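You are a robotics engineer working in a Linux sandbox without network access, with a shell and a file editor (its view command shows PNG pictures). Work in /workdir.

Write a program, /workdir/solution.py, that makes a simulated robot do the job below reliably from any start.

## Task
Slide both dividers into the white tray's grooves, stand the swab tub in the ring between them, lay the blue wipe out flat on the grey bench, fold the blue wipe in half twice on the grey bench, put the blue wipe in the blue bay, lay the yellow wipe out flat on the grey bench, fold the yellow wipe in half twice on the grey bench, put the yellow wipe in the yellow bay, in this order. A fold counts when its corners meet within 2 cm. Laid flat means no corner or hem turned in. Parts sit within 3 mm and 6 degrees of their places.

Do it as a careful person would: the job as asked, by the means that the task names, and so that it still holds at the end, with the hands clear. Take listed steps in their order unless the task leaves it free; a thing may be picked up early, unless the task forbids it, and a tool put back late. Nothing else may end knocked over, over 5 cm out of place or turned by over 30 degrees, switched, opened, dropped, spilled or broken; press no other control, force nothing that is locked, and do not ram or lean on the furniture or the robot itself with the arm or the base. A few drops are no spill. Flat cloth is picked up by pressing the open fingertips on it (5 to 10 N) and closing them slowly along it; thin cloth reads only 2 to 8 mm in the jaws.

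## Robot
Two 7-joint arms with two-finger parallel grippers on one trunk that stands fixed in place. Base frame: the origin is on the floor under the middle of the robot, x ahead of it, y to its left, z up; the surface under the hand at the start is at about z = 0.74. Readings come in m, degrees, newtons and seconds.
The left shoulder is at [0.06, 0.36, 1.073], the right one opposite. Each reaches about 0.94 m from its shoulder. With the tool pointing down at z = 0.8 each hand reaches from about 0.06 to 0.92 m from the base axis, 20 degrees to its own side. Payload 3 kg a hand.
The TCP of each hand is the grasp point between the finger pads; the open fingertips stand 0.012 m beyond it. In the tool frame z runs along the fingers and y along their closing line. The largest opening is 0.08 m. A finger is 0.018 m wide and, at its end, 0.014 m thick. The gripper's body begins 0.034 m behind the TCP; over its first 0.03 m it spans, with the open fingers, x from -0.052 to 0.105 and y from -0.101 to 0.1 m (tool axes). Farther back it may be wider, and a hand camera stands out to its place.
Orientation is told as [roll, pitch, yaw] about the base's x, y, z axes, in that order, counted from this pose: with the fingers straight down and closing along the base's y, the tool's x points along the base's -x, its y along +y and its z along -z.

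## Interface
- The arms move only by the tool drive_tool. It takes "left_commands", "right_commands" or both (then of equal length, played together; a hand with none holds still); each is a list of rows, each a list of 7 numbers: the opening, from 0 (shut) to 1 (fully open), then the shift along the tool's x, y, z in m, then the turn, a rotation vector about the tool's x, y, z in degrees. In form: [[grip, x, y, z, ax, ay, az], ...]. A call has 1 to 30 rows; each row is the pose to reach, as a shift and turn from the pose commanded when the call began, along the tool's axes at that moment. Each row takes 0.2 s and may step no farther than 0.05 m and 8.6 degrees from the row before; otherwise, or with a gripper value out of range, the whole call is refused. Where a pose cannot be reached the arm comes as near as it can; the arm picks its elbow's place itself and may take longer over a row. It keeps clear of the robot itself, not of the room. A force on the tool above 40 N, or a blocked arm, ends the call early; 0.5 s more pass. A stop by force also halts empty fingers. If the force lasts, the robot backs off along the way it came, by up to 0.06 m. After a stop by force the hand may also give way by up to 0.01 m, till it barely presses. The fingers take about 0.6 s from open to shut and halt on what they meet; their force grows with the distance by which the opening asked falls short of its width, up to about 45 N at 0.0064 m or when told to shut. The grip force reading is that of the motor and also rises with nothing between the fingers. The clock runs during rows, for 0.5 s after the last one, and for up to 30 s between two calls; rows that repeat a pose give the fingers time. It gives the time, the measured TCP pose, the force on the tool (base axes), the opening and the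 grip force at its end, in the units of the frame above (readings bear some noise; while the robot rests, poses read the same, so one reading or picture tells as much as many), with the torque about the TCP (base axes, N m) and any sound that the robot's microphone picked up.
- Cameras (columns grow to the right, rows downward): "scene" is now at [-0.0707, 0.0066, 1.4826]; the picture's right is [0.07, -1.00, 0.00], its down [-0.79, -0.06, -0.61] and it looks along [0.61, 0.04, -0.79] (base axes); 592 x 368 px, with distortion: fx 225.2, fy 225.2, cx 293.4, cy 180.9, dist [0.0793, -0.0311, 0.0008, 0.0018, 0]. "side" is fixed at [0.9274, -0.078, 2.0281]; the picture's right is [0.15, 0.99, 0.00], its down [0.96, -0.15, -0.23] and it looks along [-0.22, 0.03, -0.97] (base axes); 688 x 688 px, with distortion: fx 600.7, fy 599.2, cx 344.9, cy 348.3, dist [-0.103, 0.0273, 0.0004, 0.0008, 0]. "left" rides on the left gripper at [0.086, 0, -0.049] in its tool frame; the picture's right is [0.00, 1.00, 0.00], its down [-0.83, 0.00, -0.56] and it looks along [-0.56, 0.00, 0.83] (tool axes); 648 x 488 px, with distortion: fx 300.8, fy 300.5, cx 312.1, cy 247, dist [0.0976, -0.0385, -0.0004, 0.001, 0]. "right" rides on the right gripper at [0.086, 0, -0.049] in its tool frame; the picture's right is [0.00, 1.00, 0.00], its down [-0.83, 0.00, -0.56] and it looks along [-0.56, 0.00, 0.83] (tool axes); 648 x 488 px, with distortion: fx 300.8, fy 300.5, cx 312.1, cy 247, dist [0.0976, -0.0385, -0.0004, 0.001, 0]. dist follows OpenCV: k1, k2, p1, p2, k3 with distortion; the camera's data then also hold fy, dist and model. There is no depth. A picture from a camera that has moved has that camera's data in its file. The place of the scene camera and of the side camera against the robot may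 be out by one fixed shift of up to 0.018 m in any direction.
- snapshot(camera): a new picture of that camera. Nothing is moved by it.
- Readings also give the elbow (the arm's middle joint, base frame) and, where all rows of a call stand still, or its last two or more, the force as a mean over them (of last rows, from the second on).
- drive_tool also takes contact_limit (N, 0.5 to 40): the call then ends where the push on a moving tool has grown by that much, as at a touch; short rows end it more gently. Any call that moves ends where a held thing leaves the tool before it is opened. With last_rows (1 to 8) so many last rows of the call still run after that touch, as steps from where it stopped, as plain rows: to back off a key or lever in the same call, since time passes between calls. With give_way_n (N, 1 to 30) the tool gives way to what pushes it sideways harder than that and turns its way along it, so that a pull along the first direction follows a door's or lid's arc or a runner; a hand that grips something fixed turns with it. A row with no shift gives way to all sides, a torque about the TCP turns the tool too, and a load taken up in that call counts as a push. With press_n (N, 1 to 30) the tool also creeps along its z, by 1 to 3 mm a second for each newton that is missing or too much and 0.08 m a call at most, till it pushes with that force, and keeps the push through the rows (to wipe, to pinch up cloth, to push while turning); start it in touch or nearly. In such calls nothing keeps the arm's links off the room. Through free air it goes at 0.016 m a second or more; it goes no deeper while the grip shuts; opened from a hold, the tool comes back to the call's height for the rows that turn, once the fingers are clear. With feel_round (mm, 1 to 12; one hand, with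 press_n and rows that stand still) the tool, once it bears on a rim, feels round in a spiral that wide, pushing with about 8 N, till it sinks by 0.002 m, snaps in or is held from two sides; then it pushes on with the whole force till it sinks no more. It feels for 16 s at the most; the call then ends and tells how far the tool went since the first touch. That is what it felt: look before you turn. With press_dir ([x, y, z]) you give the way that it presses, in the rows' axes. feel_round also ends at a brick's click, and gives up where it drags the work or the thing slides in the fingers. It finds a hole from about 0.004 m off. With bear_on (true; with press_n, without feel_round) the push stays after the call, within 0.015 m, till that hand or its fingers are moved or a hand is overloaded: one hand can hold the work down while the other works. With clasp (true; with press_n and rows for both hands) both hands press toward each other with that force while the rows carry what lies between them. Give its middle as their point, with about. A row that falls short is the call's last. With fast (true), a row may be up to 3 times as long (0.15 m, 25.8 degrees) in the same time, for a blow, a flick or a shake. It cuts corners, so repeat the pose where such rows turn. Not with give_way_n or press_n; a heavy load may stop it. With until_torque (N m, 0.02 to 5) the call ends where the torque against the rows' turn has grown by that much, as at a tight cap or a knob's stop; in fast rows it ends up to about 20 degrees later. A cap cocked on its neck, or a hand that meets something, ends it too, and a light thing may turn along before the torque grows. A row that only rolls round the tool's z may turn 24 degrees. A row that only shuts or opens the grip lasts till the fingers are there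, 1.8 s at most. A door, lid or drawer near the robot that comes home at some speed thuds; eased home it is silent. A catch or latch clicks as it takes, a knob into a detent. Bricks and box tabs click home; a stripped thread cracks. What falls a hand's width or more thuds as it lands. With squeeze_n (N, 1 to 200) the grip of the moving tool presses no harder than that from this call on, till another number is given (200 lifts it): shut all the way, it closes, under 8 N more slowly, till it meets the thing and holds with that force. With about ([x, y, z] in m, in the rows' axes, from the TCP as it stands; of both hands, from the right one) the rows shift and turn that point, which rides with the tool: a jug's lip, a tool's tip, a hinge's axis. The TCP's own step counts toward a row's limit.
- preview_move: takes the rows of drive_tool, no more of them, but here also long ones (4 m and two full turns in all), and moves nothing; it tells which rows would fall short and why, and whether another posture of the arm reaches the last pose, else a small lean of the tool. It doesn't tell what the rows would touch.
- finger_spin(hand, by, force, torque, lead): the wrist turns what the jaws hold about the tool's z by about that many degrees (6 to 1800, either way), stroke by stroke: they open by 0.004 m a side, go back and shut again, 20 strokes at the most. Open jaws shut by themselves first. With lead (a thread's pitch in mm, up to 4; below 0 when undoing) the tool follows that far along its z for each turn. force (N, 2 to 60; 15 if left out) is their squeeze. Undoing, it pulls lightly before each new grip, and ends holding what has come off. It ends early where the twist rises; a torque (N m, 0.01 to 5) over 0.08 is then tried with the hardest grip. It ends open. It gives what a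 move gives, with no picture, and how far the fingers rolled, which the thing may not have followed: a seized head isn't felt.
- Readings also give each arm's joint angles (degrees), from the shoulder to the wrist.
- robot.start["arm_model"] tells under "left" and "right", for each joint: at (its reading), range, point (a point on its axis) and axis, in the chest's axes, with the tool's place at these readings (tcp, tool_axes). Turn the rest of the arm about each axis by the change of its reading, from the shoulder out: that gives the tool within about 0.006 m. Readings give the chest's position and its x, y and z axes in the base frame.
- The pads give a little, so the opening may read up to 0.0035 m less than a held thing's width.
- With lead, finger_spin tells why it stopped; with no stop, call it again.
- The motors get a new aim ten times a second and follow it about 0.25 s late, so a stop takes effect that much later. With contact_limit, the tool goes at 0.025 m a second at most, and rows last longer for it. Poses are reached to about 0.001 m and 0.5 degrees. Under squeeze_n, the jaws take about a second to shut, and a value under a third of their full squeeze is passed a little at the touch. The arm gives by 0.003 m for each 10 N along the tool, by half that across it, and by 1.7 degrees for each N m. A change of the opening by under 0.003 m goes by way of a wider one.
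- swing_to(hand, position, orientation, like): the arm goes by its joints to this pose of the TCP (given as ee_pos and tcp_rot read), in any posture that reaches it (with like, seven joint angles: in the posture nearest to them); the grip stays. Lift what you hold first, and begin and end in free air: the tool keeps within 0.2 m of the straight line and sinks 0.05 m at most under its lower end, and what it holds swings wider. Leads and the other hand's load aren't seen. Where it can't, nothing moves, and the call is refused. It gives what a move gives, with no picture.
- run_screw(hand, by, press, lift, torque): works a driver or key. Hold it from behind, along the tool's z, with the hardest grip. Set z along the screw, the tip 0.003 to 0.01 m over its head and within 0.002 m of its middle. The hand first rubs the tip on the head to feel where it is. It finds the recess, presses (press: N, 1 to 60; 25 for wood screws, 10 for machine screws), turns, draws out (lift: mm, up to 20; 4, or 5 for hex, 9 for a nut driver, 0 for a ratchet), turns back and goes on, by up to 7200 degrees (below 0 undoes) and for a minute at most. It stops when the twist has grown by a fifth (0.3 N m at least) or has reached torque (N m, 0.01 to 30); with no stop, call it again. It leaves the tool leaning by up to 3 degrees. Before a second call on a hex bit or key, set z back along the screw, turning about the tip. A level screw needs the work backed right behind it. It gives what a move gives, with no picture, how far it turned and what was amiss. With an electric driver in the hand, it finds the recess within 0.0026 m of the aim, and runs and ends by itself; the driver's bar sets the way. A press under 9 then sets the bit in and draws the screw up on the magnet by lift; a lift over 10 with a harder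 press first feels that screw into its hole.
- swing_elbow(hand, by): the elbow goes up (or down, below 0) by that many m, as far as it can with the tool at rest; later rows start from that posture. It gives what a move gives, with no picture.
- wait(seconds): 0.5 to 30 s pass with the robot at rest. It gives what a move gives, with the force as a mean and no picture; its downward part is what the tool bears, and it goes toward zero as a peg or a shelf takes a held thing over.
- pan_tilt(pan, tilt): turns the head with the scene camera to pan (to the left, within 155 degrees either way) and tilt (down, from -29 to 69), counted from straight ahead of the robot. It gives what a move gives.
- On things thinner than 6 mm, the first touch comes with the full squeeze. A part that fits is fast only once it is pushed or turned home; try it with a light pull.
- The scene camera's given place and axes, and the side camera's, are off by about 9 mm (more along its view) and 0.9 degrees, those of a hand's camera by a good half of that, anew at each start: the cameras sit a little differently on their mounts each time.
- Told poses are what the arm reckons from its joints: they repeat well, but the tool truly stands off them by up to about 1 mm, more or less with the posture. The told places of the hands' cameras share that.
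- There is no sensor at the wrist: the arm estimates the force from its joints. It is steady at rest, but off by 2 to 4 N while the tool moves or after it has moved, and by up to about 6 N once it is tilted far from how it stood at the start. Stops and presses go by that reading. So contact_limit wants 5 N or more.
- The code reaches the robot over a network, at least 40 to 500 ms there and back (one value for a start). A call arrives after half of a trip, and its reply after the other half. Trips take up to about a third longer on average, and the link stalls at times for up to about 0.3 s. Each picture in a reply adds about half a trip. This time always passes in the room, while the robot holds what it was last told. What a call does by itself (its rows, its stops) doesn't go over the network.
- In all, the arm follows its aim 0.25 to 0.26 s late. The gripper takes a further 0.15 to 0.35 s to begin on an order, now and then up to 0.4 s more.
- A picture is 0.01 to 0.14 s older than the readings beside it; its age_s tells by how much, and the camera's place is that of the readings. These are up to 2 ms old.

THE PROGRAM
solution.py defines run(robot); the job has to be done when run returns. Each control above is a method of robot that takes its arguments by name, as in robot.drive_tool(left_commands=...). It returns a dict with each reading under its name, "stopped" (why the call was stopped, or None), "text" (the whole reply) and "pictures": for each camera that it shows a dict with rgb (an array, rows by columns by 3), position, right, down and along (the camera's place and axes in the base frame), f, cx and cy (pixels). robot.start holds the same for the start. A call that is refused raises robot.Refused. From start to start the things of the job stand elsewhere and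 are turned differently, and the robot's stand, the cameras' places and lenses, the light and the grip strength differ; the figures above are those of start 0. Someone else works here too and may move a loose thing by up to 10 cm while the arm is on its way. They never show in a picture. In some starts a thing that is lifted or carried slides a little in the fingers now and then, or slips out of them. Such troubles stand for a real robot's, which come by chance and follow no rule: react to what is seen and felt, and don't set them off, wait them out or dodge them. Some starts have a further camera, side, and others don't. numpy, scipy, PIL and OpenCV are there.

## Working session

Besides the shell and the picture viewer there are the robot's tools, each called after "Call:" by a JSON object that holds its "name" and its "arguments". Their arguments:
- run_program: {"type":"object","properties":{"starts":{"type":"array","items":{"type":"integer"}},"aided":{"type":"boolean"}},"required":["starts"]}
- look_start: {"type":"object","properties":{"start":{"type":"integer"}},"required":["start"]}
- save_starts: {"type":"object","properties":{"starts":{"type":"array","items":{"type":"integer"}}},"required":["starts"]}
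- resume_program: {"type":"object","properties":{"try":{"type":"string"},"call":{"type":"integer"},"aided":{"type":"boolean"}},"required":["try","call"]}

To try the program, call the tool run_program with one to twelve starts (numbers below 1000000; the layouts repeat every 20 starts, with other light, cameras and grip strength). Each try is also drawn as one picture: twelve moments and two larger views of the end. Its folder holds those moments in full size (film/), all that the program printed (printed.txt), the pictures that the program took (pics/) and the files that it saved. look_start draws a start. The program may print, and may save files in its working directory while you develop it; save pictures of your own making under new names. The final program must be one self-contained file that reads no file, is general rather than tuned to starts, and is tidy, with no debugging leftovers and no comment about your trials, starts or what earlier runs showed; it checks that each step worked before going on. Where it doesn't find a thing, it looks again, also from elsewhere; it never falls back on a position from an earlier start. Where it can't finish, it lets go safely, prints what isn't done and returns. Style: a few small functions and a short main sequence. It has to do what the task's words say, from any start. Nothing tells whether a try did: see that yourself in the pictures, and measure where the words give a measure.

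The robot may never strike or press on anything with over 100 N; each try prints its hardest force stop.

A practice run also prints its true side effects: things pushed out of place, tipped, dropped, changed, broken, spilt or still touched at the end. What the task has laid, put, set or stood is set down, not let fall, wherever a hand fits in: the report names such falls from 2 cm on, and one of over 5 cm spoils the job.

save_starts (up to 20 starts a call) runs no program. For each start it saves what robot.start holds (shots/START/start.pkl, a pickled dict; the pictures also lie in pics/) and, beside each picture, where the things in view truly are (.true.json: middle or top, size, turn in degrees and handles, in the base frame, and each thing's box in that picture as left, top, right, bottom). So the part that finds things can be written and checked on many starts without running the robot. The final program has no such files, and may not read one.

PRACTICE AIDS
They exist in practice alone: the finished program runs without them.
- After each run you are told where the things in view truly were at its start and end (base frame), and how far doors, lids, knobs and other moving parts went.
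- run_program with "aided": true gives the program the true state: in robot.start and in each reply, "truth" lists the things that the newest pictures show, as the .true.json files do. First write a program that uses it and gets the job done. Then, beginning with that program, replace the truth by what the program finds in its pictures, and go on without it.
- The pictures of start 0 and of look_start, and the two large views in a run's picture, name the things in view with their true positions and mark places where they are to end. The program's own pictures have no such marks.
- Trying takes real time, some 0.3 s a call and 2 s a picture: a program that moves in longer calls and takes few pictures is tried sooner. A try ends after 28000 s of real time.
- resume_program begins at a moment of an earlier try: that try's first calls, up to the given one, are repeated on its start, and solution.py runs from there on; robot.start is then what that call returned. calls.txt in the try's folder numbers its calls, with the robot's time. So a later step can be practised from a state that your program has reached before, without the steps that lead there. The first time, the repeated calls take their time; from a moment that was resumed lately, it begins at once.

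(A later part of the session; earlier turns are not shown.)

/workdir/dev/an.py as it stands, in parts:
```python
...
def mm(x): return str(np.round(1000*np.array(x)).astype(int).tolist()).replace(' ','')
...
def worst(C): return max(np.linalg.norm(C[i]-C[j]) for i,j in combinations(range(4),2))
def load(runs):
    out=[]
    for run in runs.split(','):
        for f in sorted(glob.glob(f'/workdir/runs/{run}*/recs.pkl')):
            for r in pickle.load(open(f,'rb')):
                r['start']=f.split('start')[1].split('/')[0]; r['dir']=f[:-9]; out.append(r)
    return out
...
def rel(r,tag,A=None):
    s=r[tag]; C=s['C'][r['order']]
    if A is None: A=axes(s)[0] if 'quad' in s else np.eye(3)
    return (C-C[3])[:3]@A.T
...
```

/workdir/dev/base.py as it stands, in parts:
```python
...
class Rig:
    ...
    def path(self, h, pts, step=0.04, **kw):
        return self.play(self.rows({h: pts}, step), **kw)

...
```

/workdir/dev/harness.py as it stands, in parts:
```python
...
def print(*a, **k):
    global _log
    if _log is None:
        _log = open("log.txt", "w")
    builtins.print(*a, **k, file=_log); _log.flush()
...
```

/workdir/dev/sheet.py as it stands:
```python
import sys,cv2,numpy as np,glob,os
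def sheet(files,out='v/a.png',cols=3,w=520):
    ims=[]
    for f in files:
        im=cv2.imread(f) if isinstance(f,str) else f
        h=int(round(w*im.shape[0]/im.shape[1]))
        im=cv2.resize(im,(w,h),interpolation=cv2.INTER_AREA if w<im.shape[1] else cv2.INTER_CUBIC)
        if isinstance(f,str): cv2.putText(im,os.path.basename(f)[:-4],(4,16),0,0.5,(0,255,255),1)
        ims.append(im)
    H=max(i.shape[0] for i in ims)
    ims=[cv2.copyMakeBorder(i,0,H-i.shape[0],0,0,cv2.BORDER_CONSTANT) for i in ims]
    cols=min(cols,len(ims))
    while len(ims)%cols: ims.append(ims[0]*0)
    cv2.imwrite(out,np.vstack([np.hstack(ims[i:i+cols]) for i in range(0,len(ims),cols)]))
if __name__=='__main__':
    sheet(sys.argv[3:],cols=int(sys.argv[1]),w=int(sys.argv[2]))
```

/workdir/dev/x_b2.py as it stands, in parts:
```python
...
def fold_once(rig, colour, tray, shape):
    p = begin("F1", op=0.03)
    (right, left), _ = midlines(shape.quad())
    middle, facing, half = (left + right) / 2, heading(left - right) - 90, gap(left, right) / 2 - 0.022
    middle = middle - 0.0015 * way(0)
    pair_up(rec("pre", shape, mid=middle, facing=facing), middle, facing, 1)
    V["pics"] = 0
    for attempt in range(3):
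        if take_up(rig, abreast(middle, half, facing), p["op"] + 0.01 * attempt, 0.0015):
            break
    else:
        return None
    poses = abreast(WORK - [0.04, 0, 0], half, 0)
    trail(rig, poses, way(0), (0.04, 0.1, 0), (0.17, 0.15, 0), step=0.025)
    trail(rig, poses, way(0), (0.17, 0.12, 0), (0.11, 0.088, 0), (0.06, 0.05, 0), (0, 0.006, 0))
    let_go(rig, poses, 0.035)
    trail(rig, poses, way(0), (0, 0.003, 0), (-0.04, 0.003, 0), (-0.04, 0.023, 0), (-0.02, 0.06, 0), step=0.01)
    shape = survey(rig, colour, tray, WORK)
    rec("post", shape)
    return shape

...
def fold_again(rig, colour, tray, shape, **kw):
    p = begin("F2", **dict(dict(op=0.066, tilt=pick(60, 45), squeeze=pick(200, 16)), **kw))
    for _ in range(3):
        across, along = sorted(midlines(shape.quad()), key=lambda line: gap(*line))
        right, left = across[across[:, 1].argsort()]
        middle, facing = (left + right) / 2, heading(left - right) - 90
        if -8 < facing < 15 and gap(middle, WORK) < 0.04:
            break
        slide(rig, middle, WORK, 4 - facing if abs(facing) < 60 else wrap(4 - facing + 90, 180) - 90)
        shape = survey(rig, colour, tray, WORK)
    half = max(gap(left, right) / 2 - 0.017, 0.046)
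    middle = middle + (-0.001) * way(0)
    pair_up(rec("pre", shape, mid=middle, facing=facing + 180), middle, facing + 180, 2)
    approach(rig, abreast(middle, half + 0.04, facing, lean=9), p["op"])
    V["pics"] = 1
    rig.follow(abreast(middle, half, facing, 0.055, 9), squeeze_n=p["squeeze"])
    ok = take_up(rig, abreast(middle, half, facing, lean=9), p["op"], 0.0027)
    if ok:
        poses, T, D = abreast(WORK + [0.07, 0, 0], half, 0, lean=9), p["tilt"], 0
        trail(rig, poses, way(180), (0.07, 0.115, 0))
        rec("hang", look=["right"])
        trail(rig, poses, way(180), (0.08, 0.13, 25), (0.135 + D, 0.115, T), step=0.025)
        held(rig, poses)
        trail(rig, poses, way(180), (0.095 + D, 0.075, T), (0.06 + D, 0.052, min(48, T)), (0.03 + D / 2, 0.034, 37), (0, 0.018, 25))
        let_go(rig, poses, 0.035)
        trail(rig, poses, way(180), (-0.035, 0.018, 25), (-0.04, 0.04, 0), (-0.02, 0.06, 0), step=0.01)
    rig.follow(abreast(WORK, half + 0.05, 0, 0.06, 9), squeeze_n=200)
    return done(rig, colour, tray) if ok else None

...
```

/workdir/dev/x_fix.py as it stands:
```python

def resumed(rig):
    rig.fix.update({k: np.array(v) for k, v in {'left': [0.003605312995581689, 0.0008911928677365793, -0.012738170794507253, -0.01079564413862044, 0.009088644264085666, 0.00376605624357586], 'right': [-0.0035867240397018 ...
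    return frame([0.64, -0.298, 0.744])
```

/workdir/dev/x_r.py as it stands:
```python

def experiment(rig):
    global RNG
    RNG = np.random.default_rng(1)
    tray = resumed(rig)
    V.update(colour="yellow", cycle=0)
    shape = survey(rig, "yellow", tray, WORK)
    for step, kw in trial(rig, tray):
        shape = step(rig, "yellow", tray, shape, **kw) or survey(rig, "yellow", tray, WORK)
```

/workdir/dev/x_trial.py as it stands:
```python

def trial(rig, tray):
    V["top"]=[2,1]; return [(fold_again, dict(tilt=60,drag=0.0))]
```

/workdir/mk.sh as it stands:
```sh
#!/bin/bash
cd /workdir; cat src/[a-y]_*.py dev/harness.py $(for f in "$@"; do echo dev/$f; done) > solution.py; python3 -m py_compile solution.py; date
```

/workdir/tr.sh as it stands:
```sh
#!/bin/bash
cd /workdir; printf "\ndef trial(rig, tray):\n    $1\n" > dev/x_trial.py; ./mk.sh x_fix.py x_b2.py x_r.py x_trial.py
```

```bash
cd /workdir && python3 dev/an.py 037 F1 F2 hop bay
```

```text
== F1
81.0 op=30 w2.2,2.2 pre [[6,-1],[1,0]] -> [[50,45],[1,5]] W67 top9
81.1 op=30 w2.2,2.2 pre [[0,1],[-3,1]] -> [[2,0],[1,4]] W5 top13
82.0 op=30 w2.0,2.2 pre [[0,-11],[-3,-11]] -> [[0,-10],[2,-4]] W11 top14
83.0 op=30 w2.2,2.2 pre [[-1,-5],[4,-9]] -> [[2,-8],[2,-6]] W10 top12
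83.1 op=30 w2.2,2.2 pre [[-1,3],[1,2]] -> [[1,-1],[1,3]] W4 top13
84.0 op=30 w2.0,2.3 pre [[6,-7],[2,-11]] -> [[6,-7],[4,-5]] W11 top21
84.1 op=30 w2.3,2.3 pre [[7,-1],[0,-1]] -> [[5,-2],[3,2]] W5 top19
85.0 op=30 w2.2,2.2 pre [[6,3],[1,4]] -> [[4,8],[11,10]] W16 top17
85.1 op=30 w1.9,2.2 pre [[3,3],[2,2]] -> [[2,2],[1,5]] W6 top12
86.0 op=30 w2.3,2.2 pre [[8,2],[4,4]] -> [[15,2],[4,2]] W15 top22
86.1 op=30 w2.2,2.2 pre [[4,4],[3,4]] -> [[3,1],[3,5]] W6 top16
87.0 op=30 w2.4,2.2 pre [[1,4],[0,-1]] -> [[3,2],[1,2]] W6 top12
87.1 op=30 w1.9,2.1 pre [[-2,5],[-1,5]] -> [[2,2],[2,7]] W8 top14
88.0 op=30 w2.1,1.8 pre [[6,-5],[4,-9]] -> [[18,-7],[17,-8]] W20 top17
89.0 op=30 w2.2,1.9 pre [[5,26],[-1,0]] -> [[13,16],[-1,6]] W22 top13
90.0 op=30 w2.2,2.4 pre [[-1,8],[2,7]] -> [[1,4],[1,7]] W8 top15
90.1 op=30 w2.4,2.2 pre [[0,4],[1,4]] -> [[3,1],[1,5]] W5 top15
93.0 op=30 w2.4,2.2 pre [[-1,-7],[0,-11]] -> [[2,-9],[2,-7]] W10 top15
93.1 op=30 w2.4,2.2 pre [[-3,5],[0,3]] -> [[2,0],[1,3]] W5 top12
== F2
81.0 op=66 tilt=45 squeeze=16 w4.6,5.2/4.3,4.8 pre [[-7,3],[46,52]] hang[-2,4,-1] held[-11,0,-4] -> d[7,13,10] e[-1,0,7] z[8,3,1] W13 top18 [127,123,126,124]
81.1 op=66 tilt=45 squeeze=16 w4.7,5.5/4.6,4.8 pre [[-3,-2],[0,-1]] hang[-2,4,3] held[-12,1,0] -> d[8,14,4] e[-1,1,1] z[5,1,1] W14 top19 [127,126,127,123]
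83.0 op=66 tilt=45 squeeze=16 w3.6,11.9/3.6,4.0 pre [[2,4],[-12,4]] hang[-1,0,16] held[-11,-7,15] -> d[72,70,87] e[-26,-20,-12] z[0,0,0] W88 top20 [138,125,118,127]
84.1 op=66 tilt=45 squeeze=16 w4.1,4.6/4.1,4.3 pre [[-7,-4],[-8,-1]] hang[-3,3,4] held[-12,-3,1] -> d[8,13,8] e[16,18,6] z[3,1,1] W22 top20 [128,122,123,139]
86.0 op=66 tilt=45 squeeze=16 w4.2,4.9/4.0,4.6 pre [[-6,-6],[-4,6]] hang[8,10,12] held[-4,3,7] -> d[17,16,13] e[12,12,17] z[5,2,0] W21 top21 [123,126,129,134]
86.1 op=66 tilt=45 squeeze=16 w4.2,4.7/4.1,4.6 pre [[-9,-1],[-3,-1]] hang[-15,6,3] held[-23,3,0] -> d[-4,14,5] e[-8,1,2] z[5,0,2] W21 top21 [135,122,125,131]
88.0 op=66 tilt=45 squeeze=16 w10.1,11.2/3.4,9.6 pre [[0,-2],[-15,-1]] hang[2,0,15] held[-6,-6,17] -> d[80,74,88] e[-14,11,18] z[0,1,0] W90 top30 [124,129,125,131]
89.0 op=66 tilt=45 squeeze=16 w4.0,4.5/3.9,4.3 pre [[-10,-3],[13,11]] hang[-11,4,-4] held[-18,3,-5] -> d[7,17,2] e[-3,2,20] z[13,0,4] W25 top24 [134,125,128,127]
90.0 op=66 tilt=45 squeeze=16 w4.6,4.8/4.4,4.6 pre [[-9,0],[3,0]] hang[-12,4,3] held[-19,2,2] -> d[-1,13,7] e[-7,0,7] z[6,0,1] W17 top21 [130,123,127,130]
93.0 op=66 tilt=45 squeeze=16 w3.9,4.0/3.7,4.0 pre [[3,2],[-11,1]] hang[-1,0,16] held[-12,-7,14] -> d[10,9,21] e[-4,3,8] z[6,3,1] W22 top29 [135,126,119,128]
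83.1 op=66 tilt=45 squeeze=200 w3.6,4.0/3.6,4.0 pre [[-6,2],[-3,2]] hang[-10,1,2] held[-19,1,1] -> d[8,13,6] e[1,1,2] z[6,2,2] W13 top17 [126,124,125,123]
87.0 op=66 tilt=45 squeeze=200 w3.5,4.6/3.5,4.5 pre [[-1,-1],[2,-1]] hang[-3,3,2] held[-12,-5,0] -> d[10,12,3] e[2,3,4] z[1,0,1] W12 top18 [128,126,127,122]
93.1 op=66 tilt=45 squeeze=200 w4.3,4.6/4.0,4.5 pre [[-6,-1],[-2,1]] hang[-4,2,3] held[-11,0,2] -> d[9,11,5] e[2,2,2] z[7,1,1] W12 top19 [127,126,127,123]
84.0 op=66 tilt=60 squeeze=16 w4.1,11.6/3.8,9.3 pre [[0,-1],[-13,2]] hang[3,4,16] held[-11,-11,13] -> d[29,23,36] e[-18,-17,-2] z[4,5,1] W36 top18 [125,126,128,126]
87.1 op=66 tilt=60 squeeze=16 w4.0,4.6/3.8,4.5 pre [[-8,0],[1,0]] hang[-17,2,3] held[-27,-3,0] -> d[-5,11,5] e[-5,0,2] z[5,0,1] W17 top22 [128,123,126,127]
90.1 op=66 tilt=60 squeeze=16 w4.1,5.3/3.9,5.1 pre [[-7,0],[-2,1]] hang[-5,2,2] held[-16,0,0] -> d[10,18,5] e[4,6,5] z[6,0,2] W19 top20 [130,125,125,124]
82.0 op=66 tilt=60 squeeze=200 w3.2,3.5/3.2,3.4 pre [[5,3],[-7,0]] hang[-1,-2,19] held[-15,-12,14] -> d[12,8,27] e[0,4,11] z[5,2,1] W29 top27 [141,125,122,127]
85.0 op=66 tilt=60 squeeze=200 w4.1,6.5/3.5,5.7 pre [[-16,2],[3,-6]] hang[-11,2,3] held[-23,-2,1] -> d[-6,8,6] e[-8,10,7] z[6,0,0] W24 top25 [133,126,123,132]
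85.1 op=66 tilt=60 squeeze=200 w3.8,4.6/3.5,4.6 pre [[-10,-2],[-3,-1]] hang[-16,3,0] held[-30,-1,0] -> d[-4,13,4] e[-2,5,3] z[5,0,2] W19 top22 [131,123,126,124]
== hop
87.0 depth=20 roll=3 tilt=25 w5.0/4.5 d[10,12,3] e[2,3,4] z[1,0,1] W12 -> d[13,14,8] e[15,12,11] z[2,0,0] W20 top17 [127,124,125,132]
88.0 depth=20 roll=3 tilt=45 w2.1 d[80,74,88] e[-14,11,18] z[0,1,0] W90 -> d[71,71,89] e[-34,-10,-2] z[0,0,0] W89 top27 [132,122,123,137]
93.1 depth=20 roll=3 tilt=45 w5.6/4.2 d[9,11,5] e[2,2,2] z[7,1,1] W12 -> d[16,16,12] e[12,8,11] z[5,0,0] W21 top19 [126,126,126,130]
83.0 depth=20 roll=6 tilt=25 w3.2/3.2 d[72,70,87] e[-26,-20,-12] z[0,0,0] W88 -> d[60,54,76] e[-39,-36,-37] z[2,2,1] W85 top17 [141,124,118,126]
83.1 depth=20 roll=6 tilt=25 w2.2 d[8,13,6] e[1,1,2] z[6,2,2] W13 -> d[9,18,6] e[2,3,1] z[5,-1,1] W18 top17 [131,121,123,126]
84.0 depth=26 roll=3 tilt=25 w9.9/8.7 d[29,23,36] e[-18,-17,-2] z[4,5,1] W36 -> d[29,25,39] e[-5,-5,3] z[0,0,0] W39 top21 [130,124,119,126]
81.0 depth=26 roll=3 tilt=45 w3.2/3.1 d[7,13,10] e[-1,0,7] z[8,3,1] W13 -> d[-8,9,5] e[1,6,3] z[10,5,4] W18 top22 [130,120,121,125]
90.1 depth=26 roll=3 tilt=45 w4.1/3.9 d[10,18,5] e[4,6,5] z[6,0,2] W19 -> d[37,39,33] e[-1,-3,-2] z[3,1,0] W39 top20 [118,125,125,120]
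81.1 depth=26 roll=6 tilt=25 w8.5/3.5 d[8,14,4] e[-1,1,1] z[5,1,1] W14 -> d[13,16,13] e[12,6,6] z[4,1,-1] W18 top26 [127,123,124,128]
82.0 depth=26 roll=6 tilt=25 w8.8/8.5 d[12,8,27] e[0,4,11] z[5,2,1] W29 -> d[80,58,82] e[-37,8,7] z[0,2,0] W88 top48 [107,131,120,131]
86.0 depth=26 roll=6 tilt=45 w5.9/3.4 d[17,16,13] e[12,12,17] z[5,2,0] W21 -> d[5,14,15] e[3,6,11] z[6,3,1] W19 top27 [126,123,127,126]
86.1 depth=26 roll=6 tilt=45 w9.2/8.8 d[-4,14,5] e[-8,1,2] z[5,0,2] W21 -> d[-7,-20,-30] e[-9,-9,24] z[6,-5,-5] W42 top47 [162,120,90,120]
== bay
83.1 depth=20 roll=3 w2.2 d[9,18,6] e[2,3,1] z[5,-1,1] W18 -> d[5,18,6] e[2,4,2] z[6,0,2] W18 top18 [134,120,123,125]
88.0 depth=20 roll=3 w4.4/2.1 d[59,63,85] e[-49,-24,-17] z[0,0,0] W87 -> d[42,57,80] e[-58,-31,-23] z[7,0,0] W83 top26 [136,121,125,151]
89.0 depth=20 roll=3 w5.0/2.5 d[7,17,2] e[-3,2,20] z[13,0,4] W25 -> d[3,13,2] e[-3,2,19] z[11,0,4] W23 top25 [135,124,126,128]
89.0 depth=20 roll=3 w3.9/1.9 d[3,13,2] e[-3,2,19] z[11,0,4] W23 -> d[-15,12,0] e[4,8,20] z[11,0,5] W29 top24 [134,120,124,124]
93.0 depth=20 roll=3 w2.2 d[10,9,21] e[-4,3,8] z[6,3,1] W22 -> d[5,8,20] e[-5,2,8] z[6,3,1] W22 top32 [138,122,116,129]
83.0 depth=20 roll=6 w2.9/2.9 d[60,54,76] e[-39,-36,-37] z[2,2,1] W85 -> d[-8,-8,14] e[8,11,7] z[5,4,2] W22 top21 [144,121,136,131]
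85.0 depth=20 roll=6 w0.0 d[-6,8,6] e[-8,10,7] z[6,0,0] W24 -> d[-8,8,6] e[-8,10,7] z[7,0,0] W25 top25 [134,125,124,133]
87.0 depth=20 roll=6 w3.7/3.5 d[13,14,8] e[15,12,11] z[2,0,0] W20 -> d[9,8,5] e[19,13,10] z[3,2,2] W21 top20 [123,125,128,135]
87.1 depth=20 roll=6 w2.9/2.7 d[-5,11,5] e[-5,0,2] z[5,0,1] W17 -> d[-19,8,5] e[5,1,2] z[4,2,1] W27 top32 [128,121,124,123]
88.0 depth=20 roll=6 w2.1 d[71,71,89] e[-34,-10,-2] z[0,0,0] W89 -> d[59,63,85] e[-49,-24,-17] z[0,0,0] W87 top27 [133,122,123,142]
93.0 depth=20 roll=6 w6.9/3.2 d[0,6,20] e[-1,9,9] z[6,3,1] W23 -> d[1,15,20] e[19,45,12] z[5,3,2] W48 top23 [135,122,131,146]
82.0 depth=26 roll=3 w2.1 d[80,58,82] e[-37,8,7] z[0,2,0] W88 -> d[77,70,93] e[-41,7,10] z[-2,-1,-2] W94 top42 [106,128,109,137]
82.0 depth=26 roll=3 w2.2 d[71,75,98] e[-47,8,11] z[-1,1,0] W99 -> d[72,75,97] e[-48,7,10] z[-1,1,0] W98 top39 [105,126,111,143]
83.1 depth=26 roll=3 w8.3/7.6 d[5,18,6] e[2,4,2] z[6,0,2] W18 -> d[8,42,-26] e[0,36,106] z[2,-4,3] W111 top65 [150,95,159,157]
84.0 depth=26 roll=3 w3.5/3.5 d[29,25,39] e[-5,-5,3] z[0,0,0] W39 -> d[3,0,14] e[2,1,0] z[5,4,1] W14 top31 [123,123,122,125]
84.1 depth=26 roll=3 w7.5/7.5 d[8,13,8] e[16,18,6] z[3,1,1] W22 -> d[-4,10,5] e[22,22,9] z[5,3,3] W24 top25 [130,125,124,146]
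85.0 depth=26 roll=3 w1.9 d[-8,8,6] e[-8,10,7] z[7,0,0] W25 -> d[-14,7,6] e[-13,11,7] z[6,0,0] W32 top28 [136,123,118,136]
85.0 depth=26 roll=3 w3.2/3.2 d[-14,7,6] e[-13,11,7] z[6,0,0] W32 -> d[-28,-2,-7] e[0,13,0] z[7,2,2] W29 top34 [133,116,125,122]
90.0 depth=26 roll=3 w4.3/3.7 d[-1,13,7] e[-7,0,7] z[6,0,1] W17 -> d[-17,7,6] e[-4,4,8] z[6,3,1] W26 top29 [128,118,123,134]
81.0 depth=26 roll=6 w3.2/3.2 d[-8,9,5] e[1,6,3] z[10,5,4] W18 -> d[-13,7,4] e[5,9,5] z[10,6,4] W21 top25 [128,118,118,134]
81.1 depth=26 roll=6 w8.8/3.2 d[13,16,13] e[12,6,6] z[4,1,-1] W18 -> d[13,16,10] e[23,11,4] z[5,1,2] W27 top26 [133,117,129,136]
82.0 depth=26 roll=6 w2.3 d[77,70,93] e[-41,7,10] z[-2,-1,-2] W94 -> d[71,75,98] e[-47,8,11] z[-1,1,0] W99 top41 [108,126,117,141]
85.1 depth=26 roll=6 w3.0/3.0 d[-4,13,4] e[-2,5,3] z[5,0,2] W19 -> d[-17,-13,2] e[-2,-5,8] z[4,-1,2] W22 top26 [136,123,127,128]
86.0 depth=26 roll=6 w3.6/3.5 d[5,14,15] e[3,6,11] z[6,3,1] W19 -> d[-13,14,11] e[2,18,11] z[6,3,3] W32 top36 [127,121,123,134]
86.1 depth=26 roll=6 w2.4 d[-7,-20,-30] e[-9,-9,24] z[6,-5,-5] W42 -> d[-11,-21,-28] e[-7,-5,29] z[5,-6,-6] W41 top38 [156,120,86,117]
86.1 depth=26 roll=6 w2.4 d[-11,-21,-28] e[-7,-5,29] z[5,-6,-6] W41 -> d[-12,-21,-25] e[-6,-3,32] z[3,-6,-6] W41 top35 [154,119,88,116]
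86.1 depth=26 roll=6 w2.1 d[-12,-21,-25] e[-6,-3,32] z[3,-6,-6] W41 -> d[-13,-21,-24] e[-6,-2,33] z[2,-6,-6] W41 top34 [153,121,88,115]
87.1 depth=26 roll=6 w3.0/3.0 d[-19,8,5] e[5,1,2] z[4,2,1] W27 -> d[-11,2,0] e[8,3,1] z[7,2,1] W15 top25 [125,121,128,128]
88.0 depth=26 roll=6 w2.6 d[42,57,80] e[-58,-31,-23] z[7,0,0] W83 -> d[39,57,80] e[-62,-36,-28] z[1,0,0] W85 top25 [139,120,122,154]
89.0 depth=26 roll=6 w2.2 d[-15,12,0] e[4,8,20] z[11,0,5] W29 -> d[-15,12,0] e[1,9,20] z[10,1,5] W30 top24 [135,122,123,124]
90.1 depth=26 roll=6 w6.1/4.1 d[37,39,33] e[-1,-3,-2] z[3,1,0] W39 -> d[-2,-2,-8] e[13,10,0] z[6,4,5] W14 top27 [133,121,143,143]
93.0 depth=26 roll=6 w2.4 d[5,8,20] e[-5,2,8] z[6,3,1] W22 -> d[0,6,20] e[-1,9,9] z[6,3,1] W23 top29 [142,124,121,126]
93.1 depth=26 roll=6 w8.5/3.7 d[16,16,12] e[12,8,11] z[5,0,0] W21 -> d[6,9,6] e[14,9,6] z[7,2,2] W17 top22 [130,124,122,133]
```

```bash
cd /workdir && grep -l -i "taco" dev/*.py runs/*/solution.py | head; cat dev/x_tr.py | head -80; for r in runs/02[2-9]_* runs/03[01]_*; do [ -f $r/events.txt ] && grep -H -i "taco\|BAY" $r/events.txt | cut -c1-170; done | head -40
```

```text
dev/x_cl7.py
dev/x_common.py
runs/011_start0/solution.py
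runs/011_start2/solution.py
runs/011_start3/solution.py
runs/011_start4/solution.py
runs/011_start7/solution.py
runs/012_start0/solution.py
runs/012_start2/solution.py
runs/012_start3/solution.py

def pack_axes(rig, tray, side=1):
    shape = survey(rig, V["colour"], tray, WORK)
    C = np.array(true(V["colour"] + " wipe")[0]["own_corners"]).mean(0)
    quad = shape.quad(); k = gap(quad, C).argmin(); tip = quad[k]
    return shape, tip, tip - quad[(k + side) % 4], tip - quad[(k - side) % 4]

def spine(rig, tray, s, frac, opening, force, hand="left", flip=False):
    shape, tip, D, E = pack_axes(rig, tray)
    d = unit(D)
    grab = tip - D - frac * E + (s - opening / 2) * d
    poses = {hand: tool(grab, heading(d) - 90 * SIDE[hand])}
    ev("SPINE", s, frac, opening, force, "share %.3f" % shape.share)
    approach(rig, poses, opening)
    widths = pinch(rig, poses, force)
    rig.look(hand)
    at = lambda x, h: {hand: tool([WORK[0] + x, WORK[1], TOUCH + h], -90 * SIDE[hand])}
    carry(rig, raised({hand: shifted(poses[hand], 0.015 * d)}, 0.04), step=0.012)
    rig.look(hand)
    carry(rig, at(0.05, 0.11), at(0.11, 0.15), step=0.015)
    mark("bay", 0, "held", widths)
    rig.look(hand)
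    carry(rig, at(0.11, 0.125), at(0.05, 0.095), at(0.0, 0.06), at(-0.06, 0.006), step=0.015)
    let_go(rig, poses, 0.035)
    lift_off(rig, poses)
    mark("bay", 0, "after")

def around(rig, tray, s, force, hand="left"):
    shape, tip, D, E = pack_axes(rig, tray)
    out = unit(unit(D) + unit(E))
    poses = {hand: tool(tip - s * out, heading(out) - (180 if hand == "left" else 0))}
    ev("AROUND", s, force, "share %.3f" % shape.share)
    approach(rig, poses, OPEN)
    widths = pinch(rig, poses, force)
    rig.look(hand)
    z = rig.place(hand)[2] - TOUCH
    at = lambda s, h: raised({hand: shifted(poses[hand], s * out)}, h)
    carry(rig, at(-0.01, 0.04), step=0.012)
    mark("bay", heading(D), "up", widths)
    rig.look(hand)
    carry(rig, at(-0.1, 0.17), step=0.015)
    mark("bay", heading(D), "held")
    rig.look(hand)
    carry(rig, at(-0.1, 0.15), at(-0.04, 0.08), at(0.01, 0.015), at(0.02, 0.008), at(0.02, z + 0.002), step=0.012)
    let_go(rig, poses, OPEN)
    lift_off(rig, poses)
    mark("bay", heading(D), "after")

def experiment(rig):
    tray = resumed(rig)
    V.update(colour="blue", order=[0, 3, 2, 1])
    trial(rig, tray)
    survey(rig, "blue", tray, WORK)
    note("".join(l for l in open("events.txt") if "see#" not in l))
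runs/022_start14/events.txt:BAY start d[12,10,18] e[5,1,-11] z[5,0,2] top 0.76 WORST 21
runs/022_start14/events.txt:BAY pushed d[10,8,11] e[5,2,-10] z[5,0,2] top 0.757 WORST 15
runs/022_start14/events.txt:BAY jogged [-33,-2,0] d[10,9,14] e[6,2,-9] z[6,0,3] top 0.757 WORST 17
runs/022_start14/events.txt:BAY pushed d[9,9,14] e[0,0,-9] z[5,-1,4] top 0.758 WORST 17
runs/022_start14/events.txt:BAY jogged [-2,-35,0] d[9,8,14] e[3,1,-9] z[7,0,4] top 0.757 WORST 17
runs/022_start14/events.txt:BAY pushed d[9,8,12] e[3,1,-10] z[8,1,5] top 0.756 WORST 16
runs/022_start14/events.txt:BAY jogged [-26,-1,0] d[9,9,14] e[3,1,-9] z[7,0,4] top 0.756 WORST 17
runs/023_start14/events.txt:BAY start d[12,10,18] e[5,1,-11] z[5,0,2] top 0.76 WORST 21
runs/023_start14/events.txt:BAY 0.02 0.008 0.7621 -0.01 0 [-5,2,0] d[10,10,17] e[6,3,-9] z[5,0,2] top 0.755 WORST 19
runs/023_start14/events.txt:BAY 0.02 0.005 0.7591 -0.01 0 [-5,0,-1] d[8,10,18] e[6,2,-9] z[5,0,3] top 0.759 WORST 20
runs/023_start14/events.txt:BAY 0.02 0.003 0.7568 -0.01 0 [-9,0,0] d[7,10,17] e[6,2,-9] z[6,0,3] top 0.759 WORST 19
runs/023_start14/events.txt:BAY 0.02 0.005 0.7585 0.01 0 [0,0,0] d[7,10,17] e[6,2,-9] z[6,0,3] top 0.759 WORST 19
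runs/023_start14/events.txt:BAY 0.02 0.005 0.7599 0 -0.008 [-1,-1,0] d[7,10,17] e[6,2,-9] z[6,0,3] top 0.759 WORST 19
runs/023_start14/events.txt:BAY 0.08 0.005 0.7592 -0.01 0 [0,0,0] d[7,10,17] e[6,2,-9] z[6,0,3] top 0.759 WORST 19
runs/023_start14/events.txt:BAY 0.08 0.003 0.7573 -0.01 0 [-8,0,0] d[8,10,18] e[7,3,-8] z[6,0,3] top 0.758 WORST 20
runs/024_start20/events.txt:CYCLE blue {'op': 0.045, 'lead2': 0.0075, 'spin': -90.0, 'taco': 0.06, 'iron': 0.0}
runs/024_start21/events.txt:CYCLE blue {'op': 0.06, 'lead2': 0.0075, 'spin': -90.0, 'taco': 0.08, 'iron': 0.0}
runs/024_start21/events.txt:BAY evened d[-5,-8,7] e[8,6,5] z[8,5,3] top 0.756 WORST 15
runs/024_start21/events.txt:BAY held d[-3,-8,10] e[-7,-7,-10] z[36,31,18] top 0.936 WORST 37
runs/024_start21/events.txt:BAY [9.1] d[16,14,32] e[-15,-16,-26] z[13,11,2] top 0.775 WORST 41
runs/024_start21/events.txt:CYCLE yellow {'op': 0.06, 'lead2': 0.0, 'spin': 90.0, 'taco': 0.06, 'iron': 1.0}
runs/024_start21/events.txt:BAY evened d[5,18,5] e[1,-7,-4] z[13,0,3] top 0.756 WORST 20
runs/024_start21/events.txt:BAY held d[79,97,83] e[8,-10,-26] z[98,91,79] top 0.923 WORST 133
runs/024_start21/events.txt:BAY [11.8] d[77,75,79] e[-12,-39,-71] z[2,0,2] top 0.782 WORST 106
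runs/024_start22/events.txt:CYCLE blue {'op': 0.06, 'lead2': 0.0, 'spin': 90.0, 'taco': 0.08, 'iron': 1.0}
runs/024_start22/events.txt:BAY evened d[9,17,5] e[-6,-16,-3] z[9,0,2] top 0.755 WORST 23
runs/024_start22/events.txt:BAY held d[11,19,8] e[16,0,6] z[22,28,12] top 0.937 WORST 34
runs/024_start22/events.txt:BAY [6.6] d[18,19,8] e[23,-6,3] z[1,5,0] top 0.787 WORST 29
runs/024_start22/events.txt:CYCLE yellow {'op': 0.045, 'lead2': 0.0075, 'spin': -90.0, 'taco': 0.06, 'iron': 1.0}
runs/024_start22/events.txt:BAY evened d[6,25,22] e[-8,10,7] z[2,3,3] top 0.766 WORST 27
runs/024_start22/events.txt:BAY held d[14,25,24] e[-14,-6,-3] z[15,26,23] top 0.925 WORST 36
runs/024_start22/events.txt:BAY [4.7] d[24,32,23] e[-46,-30,12] z[0,0,0] top 0.77 WORST 58
runs/024_start23/events.txt:CYCLE blue {'op': 0.045, 'lead2': 0.0, 'spin': -90.0, 'taco': 0.06, 'iron': 0.0}
runs/024_start23/events.txt:BAY evened d[68,90,85] e[-1,30,44] z[0,0,1] top 0.772 WORST 96
runs/024_start23/events.txt:BAY held d[61,82,80] e[6,9,10] z[-10,1,5] top 0.929 WORST 83
runs/024_start23/events.txt:BAY [7.0] d[64,87,83] e[-8,32,40] z[0,0,0] top 0.769 WORST 93
runs/024_start23/events.txt:CYCLE yellow {'op': 0.06, 'lead2': 0.0075, 'spin': -90.0, 'taco': 0.06, 'iron': 0.0}
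runs/024_start23/events.txt:BAY evened d[-17,-7,4] e[6,14,2] z[10,9,1] top 0.758 WORST 23
runs/024_start23/events.txt:BAY held d[-11,-1,4] e[-16,-9,-6] z[26,28,5] top 0.924 WORST 32
runs/024_start23/events.txt:BAY [5.3] d[-19,-9,2] e[-54,-42,-28] z[3,2,0] top 0.769 WORST 57
```

```bash
cd /workdir && sed -i 's/middle = middle + (-0.001) \* way(0)/middle = middle + 0.001 * way(0)/; s/middle = middle - 0.0015 \* way(0)/middle = middle - 0.0005 * way(0)/' dev/x_b2.py && grep -H -A4 AROUND runs/0*/events.txt | grep -v see# | cut -c1-160 | head -24; ./tr.sh 'V["top"]=[2,1]; return [(fold_again, dict(tilt=50,squeeze=200))]'
```

```text
runs/027_start14/events.txt:AROUND 0.027 5 share 0.265
runs/027_start14/events.txt-BAY up [6.0] d[8,5,3] e[13,8,5] z[23,16,16] top 0.815 WORST 28
runs/027_start14/events.txt-BAY held d[8,5,2] e[12,8,5] z[24,16,17] top 0.947 WORST 28
runs/027_start14/events.txt-BAY after d[7,5,5] e[14,8,4] z[22,17,18] top 0.773 WORST 27
runs/027_start14/events.txt:AROUND 0.035 8 share 0.240
runs/027_start14/events.txt-BAY up [7.2] d[-3,-7,-6] e[20,13,9] z[14,13,13] top 0.822 WORST 24
runs/027_start14/events.txt-BAY held d[-3,-8,-7] e[20,13,9] z[14,13,12] top 0.954 WORST 24
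runs/027_start14/events.txt-BAY after d[-3,-4,-1] e[15,10,4] z[25,21,22] top 0.771 WORST 29
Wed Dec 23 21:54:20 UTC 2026
```

Call:
{"name": "resume_program", "arguments": {"try": "034_start64", "call": 72, "aided": true}}

```text
start 64: the program ran to its end; ended at 184 s after 26 calls; force stops 0; side effects: none; picture: runs/038_start64/film.png
truly, at the start (base frame, m): red divider middle [0.839, -0.273, 0.774], turned -86.0 degrees; red divider middle [0.883, -0.27, 0.774], turned -86.0 degrees; swab tub middle [0.773, -0.015, 0.785], turned -66.0 degrees; blue wipe middle [0.641, 0.398, 0.76], its own corners [[0.567, 0.417, 0.742], [0.586, 0.33, 0.741], [0.659, 0.294, 0.741], [0.713, 0.483, 0.745]], 36% lying open; grey bench top [0.62, 0.052, 0.74], turned -90.0 degrees; blue bay top [0.64, -0.187, 0.744], turned 180.0 degrees; yellow wipe middle [0.701, 0.117, 0.753], its own corners [[0.721, 0.088, 0.747], [0.755, 0.193, 0.742], [0.653, 0.213, 0.741], [0.648, -0.001, 0.743]], 42% lying open; yellow bay top [0.64, -0.409, 0.744], turned 180.0 degrees; white tray middle [0.64, -0.298, 0.762], turned 180.0 degrees
truly, at the end (base frame, m): red divider middle [0.839, -0.273, 0.774], turned -86.0 degrees; red divider middle [0.883, -0.27, 0.774], turned -86.0 degrees; swab tub middle [0.773, -0.015, 0.785], turned -66.0 degrees; blue wipe middle [0.641, 0.398, 0.76], its own corners [[0.567, 0.417, 0.742], [0.586, 0.33, 0.741], [0.659, 0.294, 0.741], [0.713, 0.483, 0.745]], 36% lying open; grey bench top [0.62, 0.052, 0.74], turned -90.0 degrees; blue bay top [0.64, -0.187, 0.744], turned 180.0 degrees; yellow wipe middle [0.431, 0.004, 0.744], its own corners [[0.36, -0.046, 0.741], [0.371, -0.053, 0.745], [0.381, -0.057, 0.743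], [0.377, -0.055, 0.744]], 28% lying open; yellow bay top [0.64, -0.409, 0.744], turned 180.0 degrees; white tray middle [0.64, -0.298, 0.762], turned 180.0 degrees; black slotted rest middle [0.861, -0.272, 0.75], turned -86.0 degrees
real 87 elbows [0.4349, -0.393]
```

```bash
cd /workdir && python3 dev/an.py 038 F2; tail -12 runs/038_start64/calls.txt | cut -c1-100
```

```text
== F2
64.0 op=66 tilt=50 squeeze=200 w3.6,3.6/3.6,3.6 pre [[-1,-3],[3,-3]] hang[-5,13,3] held[-14,7,0] -> d[10,21,4] e[4,11,2] z[2,-2,1] W24 top17 [133,126,125,126]
87 164.3 s drive_tool
88 164.5 s snapshot
89 164.9 s snapshot
90 167.3 s drive_tool
91 167.6 s snapshot
92 170.8 s drive_tool
93 172.5 s drive_tool
94 175.6 s drive_tool
95 176.9 s drive_tool
96 180.2 s drive_tool
97 183.1 s drive_tool
98 183.3 s snapshot
```

```bash
cd /workdir && python3 dev/pics.py 038,037 F2 pre:left,shut:right,hang:right,post:left 4 400 64.0 83.1 93.1 83.0 88.0
```

```text
(no output)
```

View /workdir/v/a.png

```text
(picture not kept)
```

```bash
cd /workdir; cat sh.sh; ls runs/027_start14/pics/*left.png | tail -12; python3 dev/an.py 033 F2 | cut -c1-200 | head -30
```

```text
#!/bin/bash
# sheet of the newest run(s): sh.sh cols width [glob]
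cd /workdir; g=${3:-$(ls -d runs/* | tail -1)}
python3 dev/sheet.py $1 $2 $(ls $g/pics/*.png | grep -v "side\|/000_")
grep -h '!!' $g/log.txt | sed 's/^\(\[[0-9]*\]\)[^!]*/\1/' | cut -c1-170 | head -${4:-8}
runs/027_start14/pics/137_left.png
runs/027_start14/pics/147_left.png
runs/027_start14/pics/150_left.png
runs/027_start14/pics/153_left.png
runs/027_start14/pics/160_left.png
runs/027_start14/pics/168_left.png
runs/027_start14/pics/171_left.png
runs/027_start14/pics/174_left.png
runs/027_start14/pics/181_left.png
== F2
64.0 op=55 smooth=0 iron=5 lead=1 w5.1,4.8/4.8,3.6 pre [[5,0],[-2,-1]] held[4,20,19] -> d[22,34,31] e[6,16,14] z[1,1,0] W38 top29 [125,124,125,139]
65.0 op=55 smooth=0 iron=5 lead=4 w8.8,8.8/7.1,8.6 pre [[0,-3],[-3,0]] held[-10,21,28] -> d[-15,24,48] e[-6,40,55] z[0,0,0] W87 top28 [142,134,123,186]
61.0 op=55 smooth=1 iron=5 lead=1 w3.1,3.4/2.9,3.2 pre [[9,0],[0,0]] held[3,6,15] -> d[26,19,21] e[7,8,11] z[0,1,0] W27 top23 [128,124,124,130]
60.0 op=55 smooth=1 iron=5 lead=4 w9.0,4.2/9.0,4.2 pre [[4,-2],[-3,-2]] held[-1,26,23] -> d[28,51,46] e[-10,7,-7] z[8,0,2] W51 top27 [127,121,124,133]
67.0 op=70 smooth=0 iron=0 lead=4 w8.5,4.0/3.5,3.7 pre [[8,-1],[0,-2]] held[-12,-10,22] -> d[1,-3,27] e[6,6,20] z[3,2,0] W33 top21 [130,121,125,147]
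69.0 op=70 smooth=1 iron=0 lead=1 w4.1,4.1/3.7,4.1 pre [[3,-4],[-4,0]] held[-4,-1,12] -> d[15,9,18] e[6,8,5] z[4,3,2] W19 top32 [129,110,122,131]
70.0 op=70 smooth=1 iron=0 lead=1 w3.4,4.8/3.4,4.8 pre [[7,-1],[2,0]] held[5,5,6] -> d[18,15,11] e[-27,-24,5] z[1,0,0] W33 top36 [138,129,128,122]
71.0 op=70 smooth=1 iron=5 lead=1 w3.6,4.3/3.6,4.3 pre [[3,-4],[1,3]] held[-10,6,6] -> d[14,19,15] e[-8,3,7] z[2,0,0] W19 top27 [132,123,123,127]
```

```bash
cd /workdir && python3 dev/sheet.py 3 480 $(ls runs/027_start14/pics/*left.png | tail -9)
```

```text
(no output)
```

View /workdir/v/a.png

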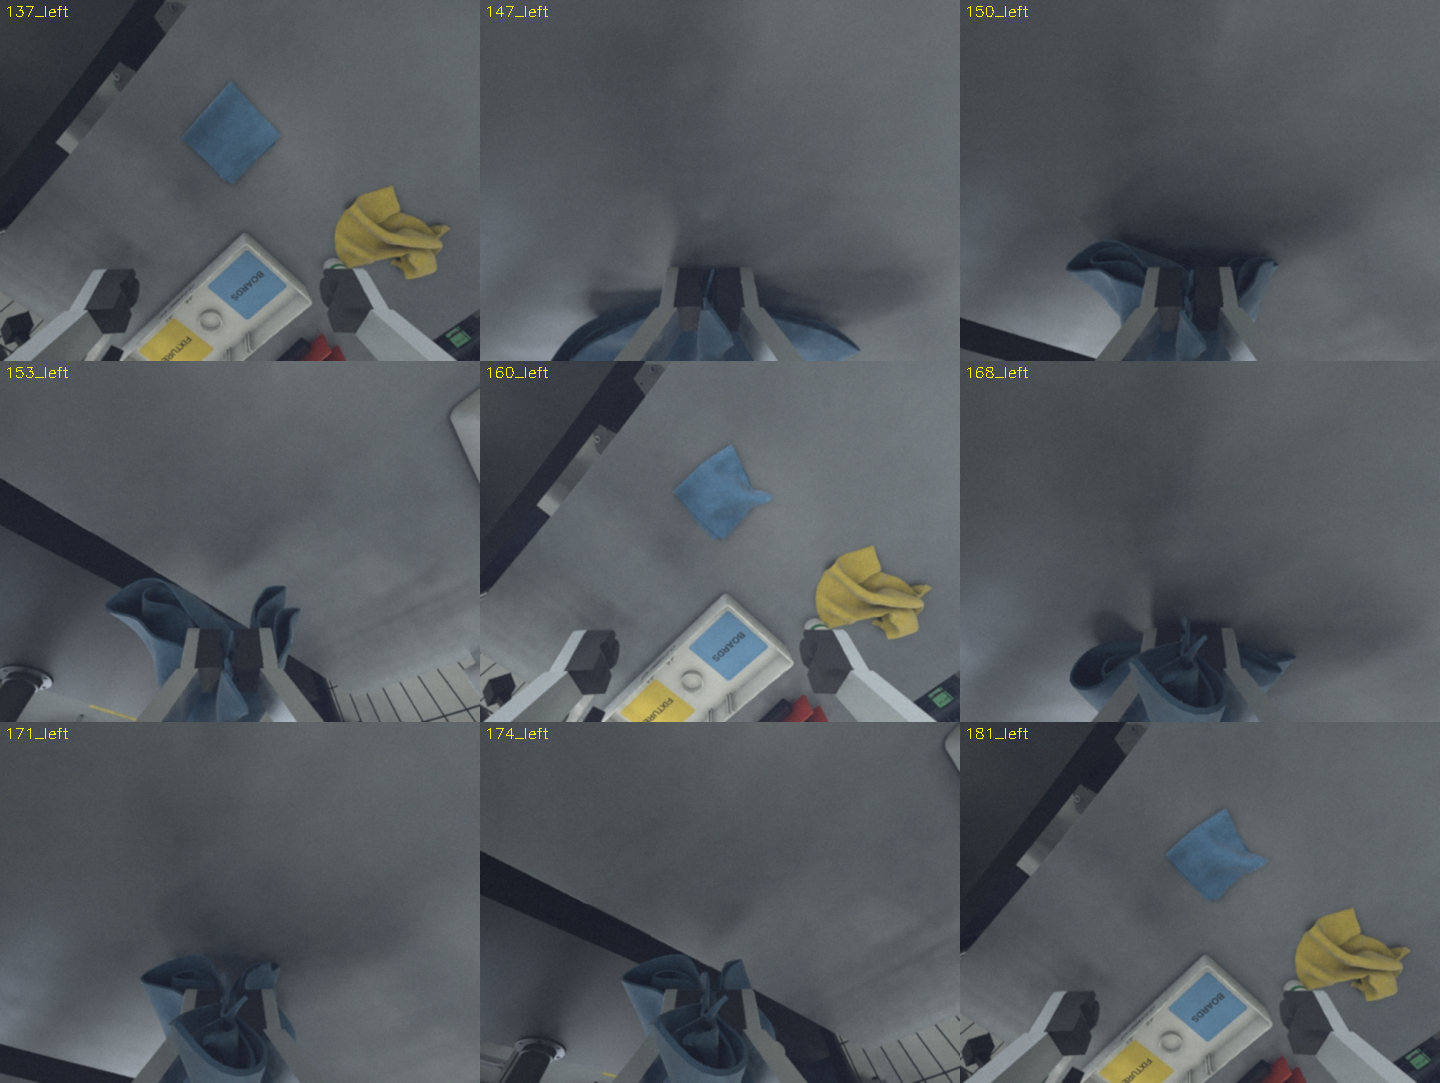

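```bash
cd /workdir && python3 - <<'E'
import sys; sys.path.insert(0,'dev')
from an import *
for r in load('037'):
    if r['kind'] in('hop','bay') and 'held' in r and r['held']['widths'][0]>0.0027 and r['held']['widths'][0]<0.006 and worst(r['pre']['C'])<0.023:
        h=r['held']; P=h['poses']['right'][:3,3]
        print(r['start'],r['cycle'],r['kind'],'e pre',mm(rel(r,'pre')[:,1]),'post',mm(rel(r,'post')[:,1]),'held',mm(h['C'][r['order']]-P))
for r in load('037'):
    if r['kind']=='F2':
        h=r['held']; P=h['poses']['right'][:3,3]
        print(r['start'],r['cycle'],r['par']['tilt'],mm(P[2]),'held',mm(h['C'][r['order']]-P), 'hang', mm((r['hang']['C'][r['order']]-r['hang']['poses']['right'][:3,3])[:,0]))
E
```

```text
81 0 hop e pre [-1,0,7] post [1,6,3] held [[-16,-49,-110],[-3,-44,-130],[-1,-46,-128],[21,-36,-131]]
81 0 bay e pre [1,6,3] post [5,9,5] held [[-13,-54,-107],[-7,-48,-128],[-4,-50,-125],[19,-41,-126]]
81 1 hop e pre [-1,1,1] post [12,6,6] held [[-6,-35,-123],[-5,-46,-130],[11,-50,-127],[20,-54,-123]]
81 1 bay e pre [12,6,6] post [23,11,4] held [[-8,-38,-122],[-5,-54,-128],[4,-58,-125],[16,-60,-117]]
85 1 bay e pre [-2,5,3] post [-2,-5,8] held [[-24,-62,-98],[-19,-65,-107],[-10,-61,-118],[13,-61,-122]]
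86 0 hop e pre [12,12,17] post [3,6,11] held [[-18,-69,-105],[-1,-69,-115],[-2,-62,-119],[26,-72,-111]]
86 0 bay e pre [3,6,11] post [2,18,11] held [[-12,-73,-94],[7,-58,-126],[9,-57,-128],[20,-68,-119]]
87 0 hop e pre [2,3,4] post [15,12,11] held [[-20,-44,-124],[-12,-49,-126],[-12,-51,-125],[-4,-57,-123]]
87 0 bay e pre [15,12,11] post [19,13,10] held [[-19,-47,-122],[-14,-53,-124],[-13,-56,-124],[1,-63,-122]]
90 0 bay e pre [-7,0,7] post [-4,4,8] held [[-10,-66,-98],[-8,-57,-123],[2,-56,-123],[12,-57,-123]]
90 1 hop e pre [4,6,5] post [-1,-3,-2] held [[-17,-54,-110],[-17,-56,-113],[-5,-54,-111],[8,-51,-114]]
93 0 bay e pre [-1,9,9] post [19,45,12] held [[-26,-42,-114],[-7,-17,-132],[-6,-42,-142],[9,-45,-126]]
93 1 hop e pre [2,2,2] post [12,8,11] held [[-13,-50,-122],[-5,-56,-125],[4,-57,-126],[8,-67,-120]]
93 1 bay e pre [12,8,11] post [14,9,6] held [[-12,-48,-124],[-6,-54,-130],[3,-55,-129],[6,-64,-124]]
81 0 45 870 held [[-28,-14,-99],[-28,-12,-110],[-24,-5,-106],[1,-12,-110]] hang [-14,-12,-8,16]
81 1 45 870 held [[-26,-15,-98],[-24,-10,-111],[-2,-12,-110],[-1,-14,-110]] hang [-10,-8,7,9]
82 0 60 869 held [[-36,-16,-89],[-30,-8,-92],[-29,1,-118],[-11,-5,-104]] hang [-9,-3,-2,8]
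83 0 45 869 held [[-33,-20,-98],[-17,-12,-102],[-17,-5,-124],[-2,-9,-109]] hang [-12,-6,-9,7]
83 1 45 870 held [[-41,-21,-88],[-21,-13,-108],[3,-16,-108],[5,-18,-107]] hang [-28,-14,11,12]
84 0 60 870 held [[-14,-12,-96],[-10,-10,-96],[-12,3,-120],[0,-8,-107]] hang [-6,-4,-4,14]
84 1 45 869 held [[-31,0,-96],[-31,8,-105],[-1,-8,-109],[0,-14,-108]] hang [-18,-14,16,19]
85 0 60 870 held [[-29,-8,-83],[-26,10,-104],[-15,-5,-107],[-1,-12,-106]] hang [-6,-2,6,19]
85 1 60 870 held [[-34,-19,-77],[-24,-8,-106],[-8,-12,-107],[-5,-14,-107]] hang [-14,-9,4,7]
86 0 45 869 held [[-24,-12,-98],[-13,-9,-105],[-9,-7,-109],[-5,-24,-102]] hang [-10,-5,12,20]
86 1 45 870 held [[-26,-24,-87],[-24,-12,-113],[-2,-13,-110],[1,-16,-110]] hang [-11,-10,7,11]
87 0 45 870 held [[-27,-10,-98],[-17,-9,-105],[-13,-8,-110],[1,-10,-110]] hang [0,2,3,16]
87 1 60 869 held [[-31,-18,-81],[-31,-8,-105],[-13,-12,-108],[-10,-13,-108]] hang [-11,-7,9,13]
88 0 45 869 held [[-32,-15,-102],[-25,6,-102],[-28,7,-125],[-22,-16,-108]] hang [-12,-3,7,13]
89 0 45 870 held [[-19,-21,-88],[-5,-11,-109],[-10,-2,-101],[9,-14,-106]] hang [-9,3,-1,17]
90 0 45 870 held [[-21,-24,-89],[-7,-14,-110],[-4,-13,-110],[8,-16,-108]] hang [-7,5,10,23]
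90 1 60 870 held [[-30,-14,-92],[-29,-8,-108],[-7,-9,-108],[0,-14,-108]] hang [-14,-13,5,10]
93 0 45 869 held [[-31,-21,-97],[-24,-11,-102],[-6,-5,-123],[2,-10,-109]] hang [-4,6,10,17]
93 1 45 870 held [[-24,-14,-100],[-15,-10,-111],[-7,-13,-113],[-6,-15,-111]] hang [-11,-4,4,5]
```

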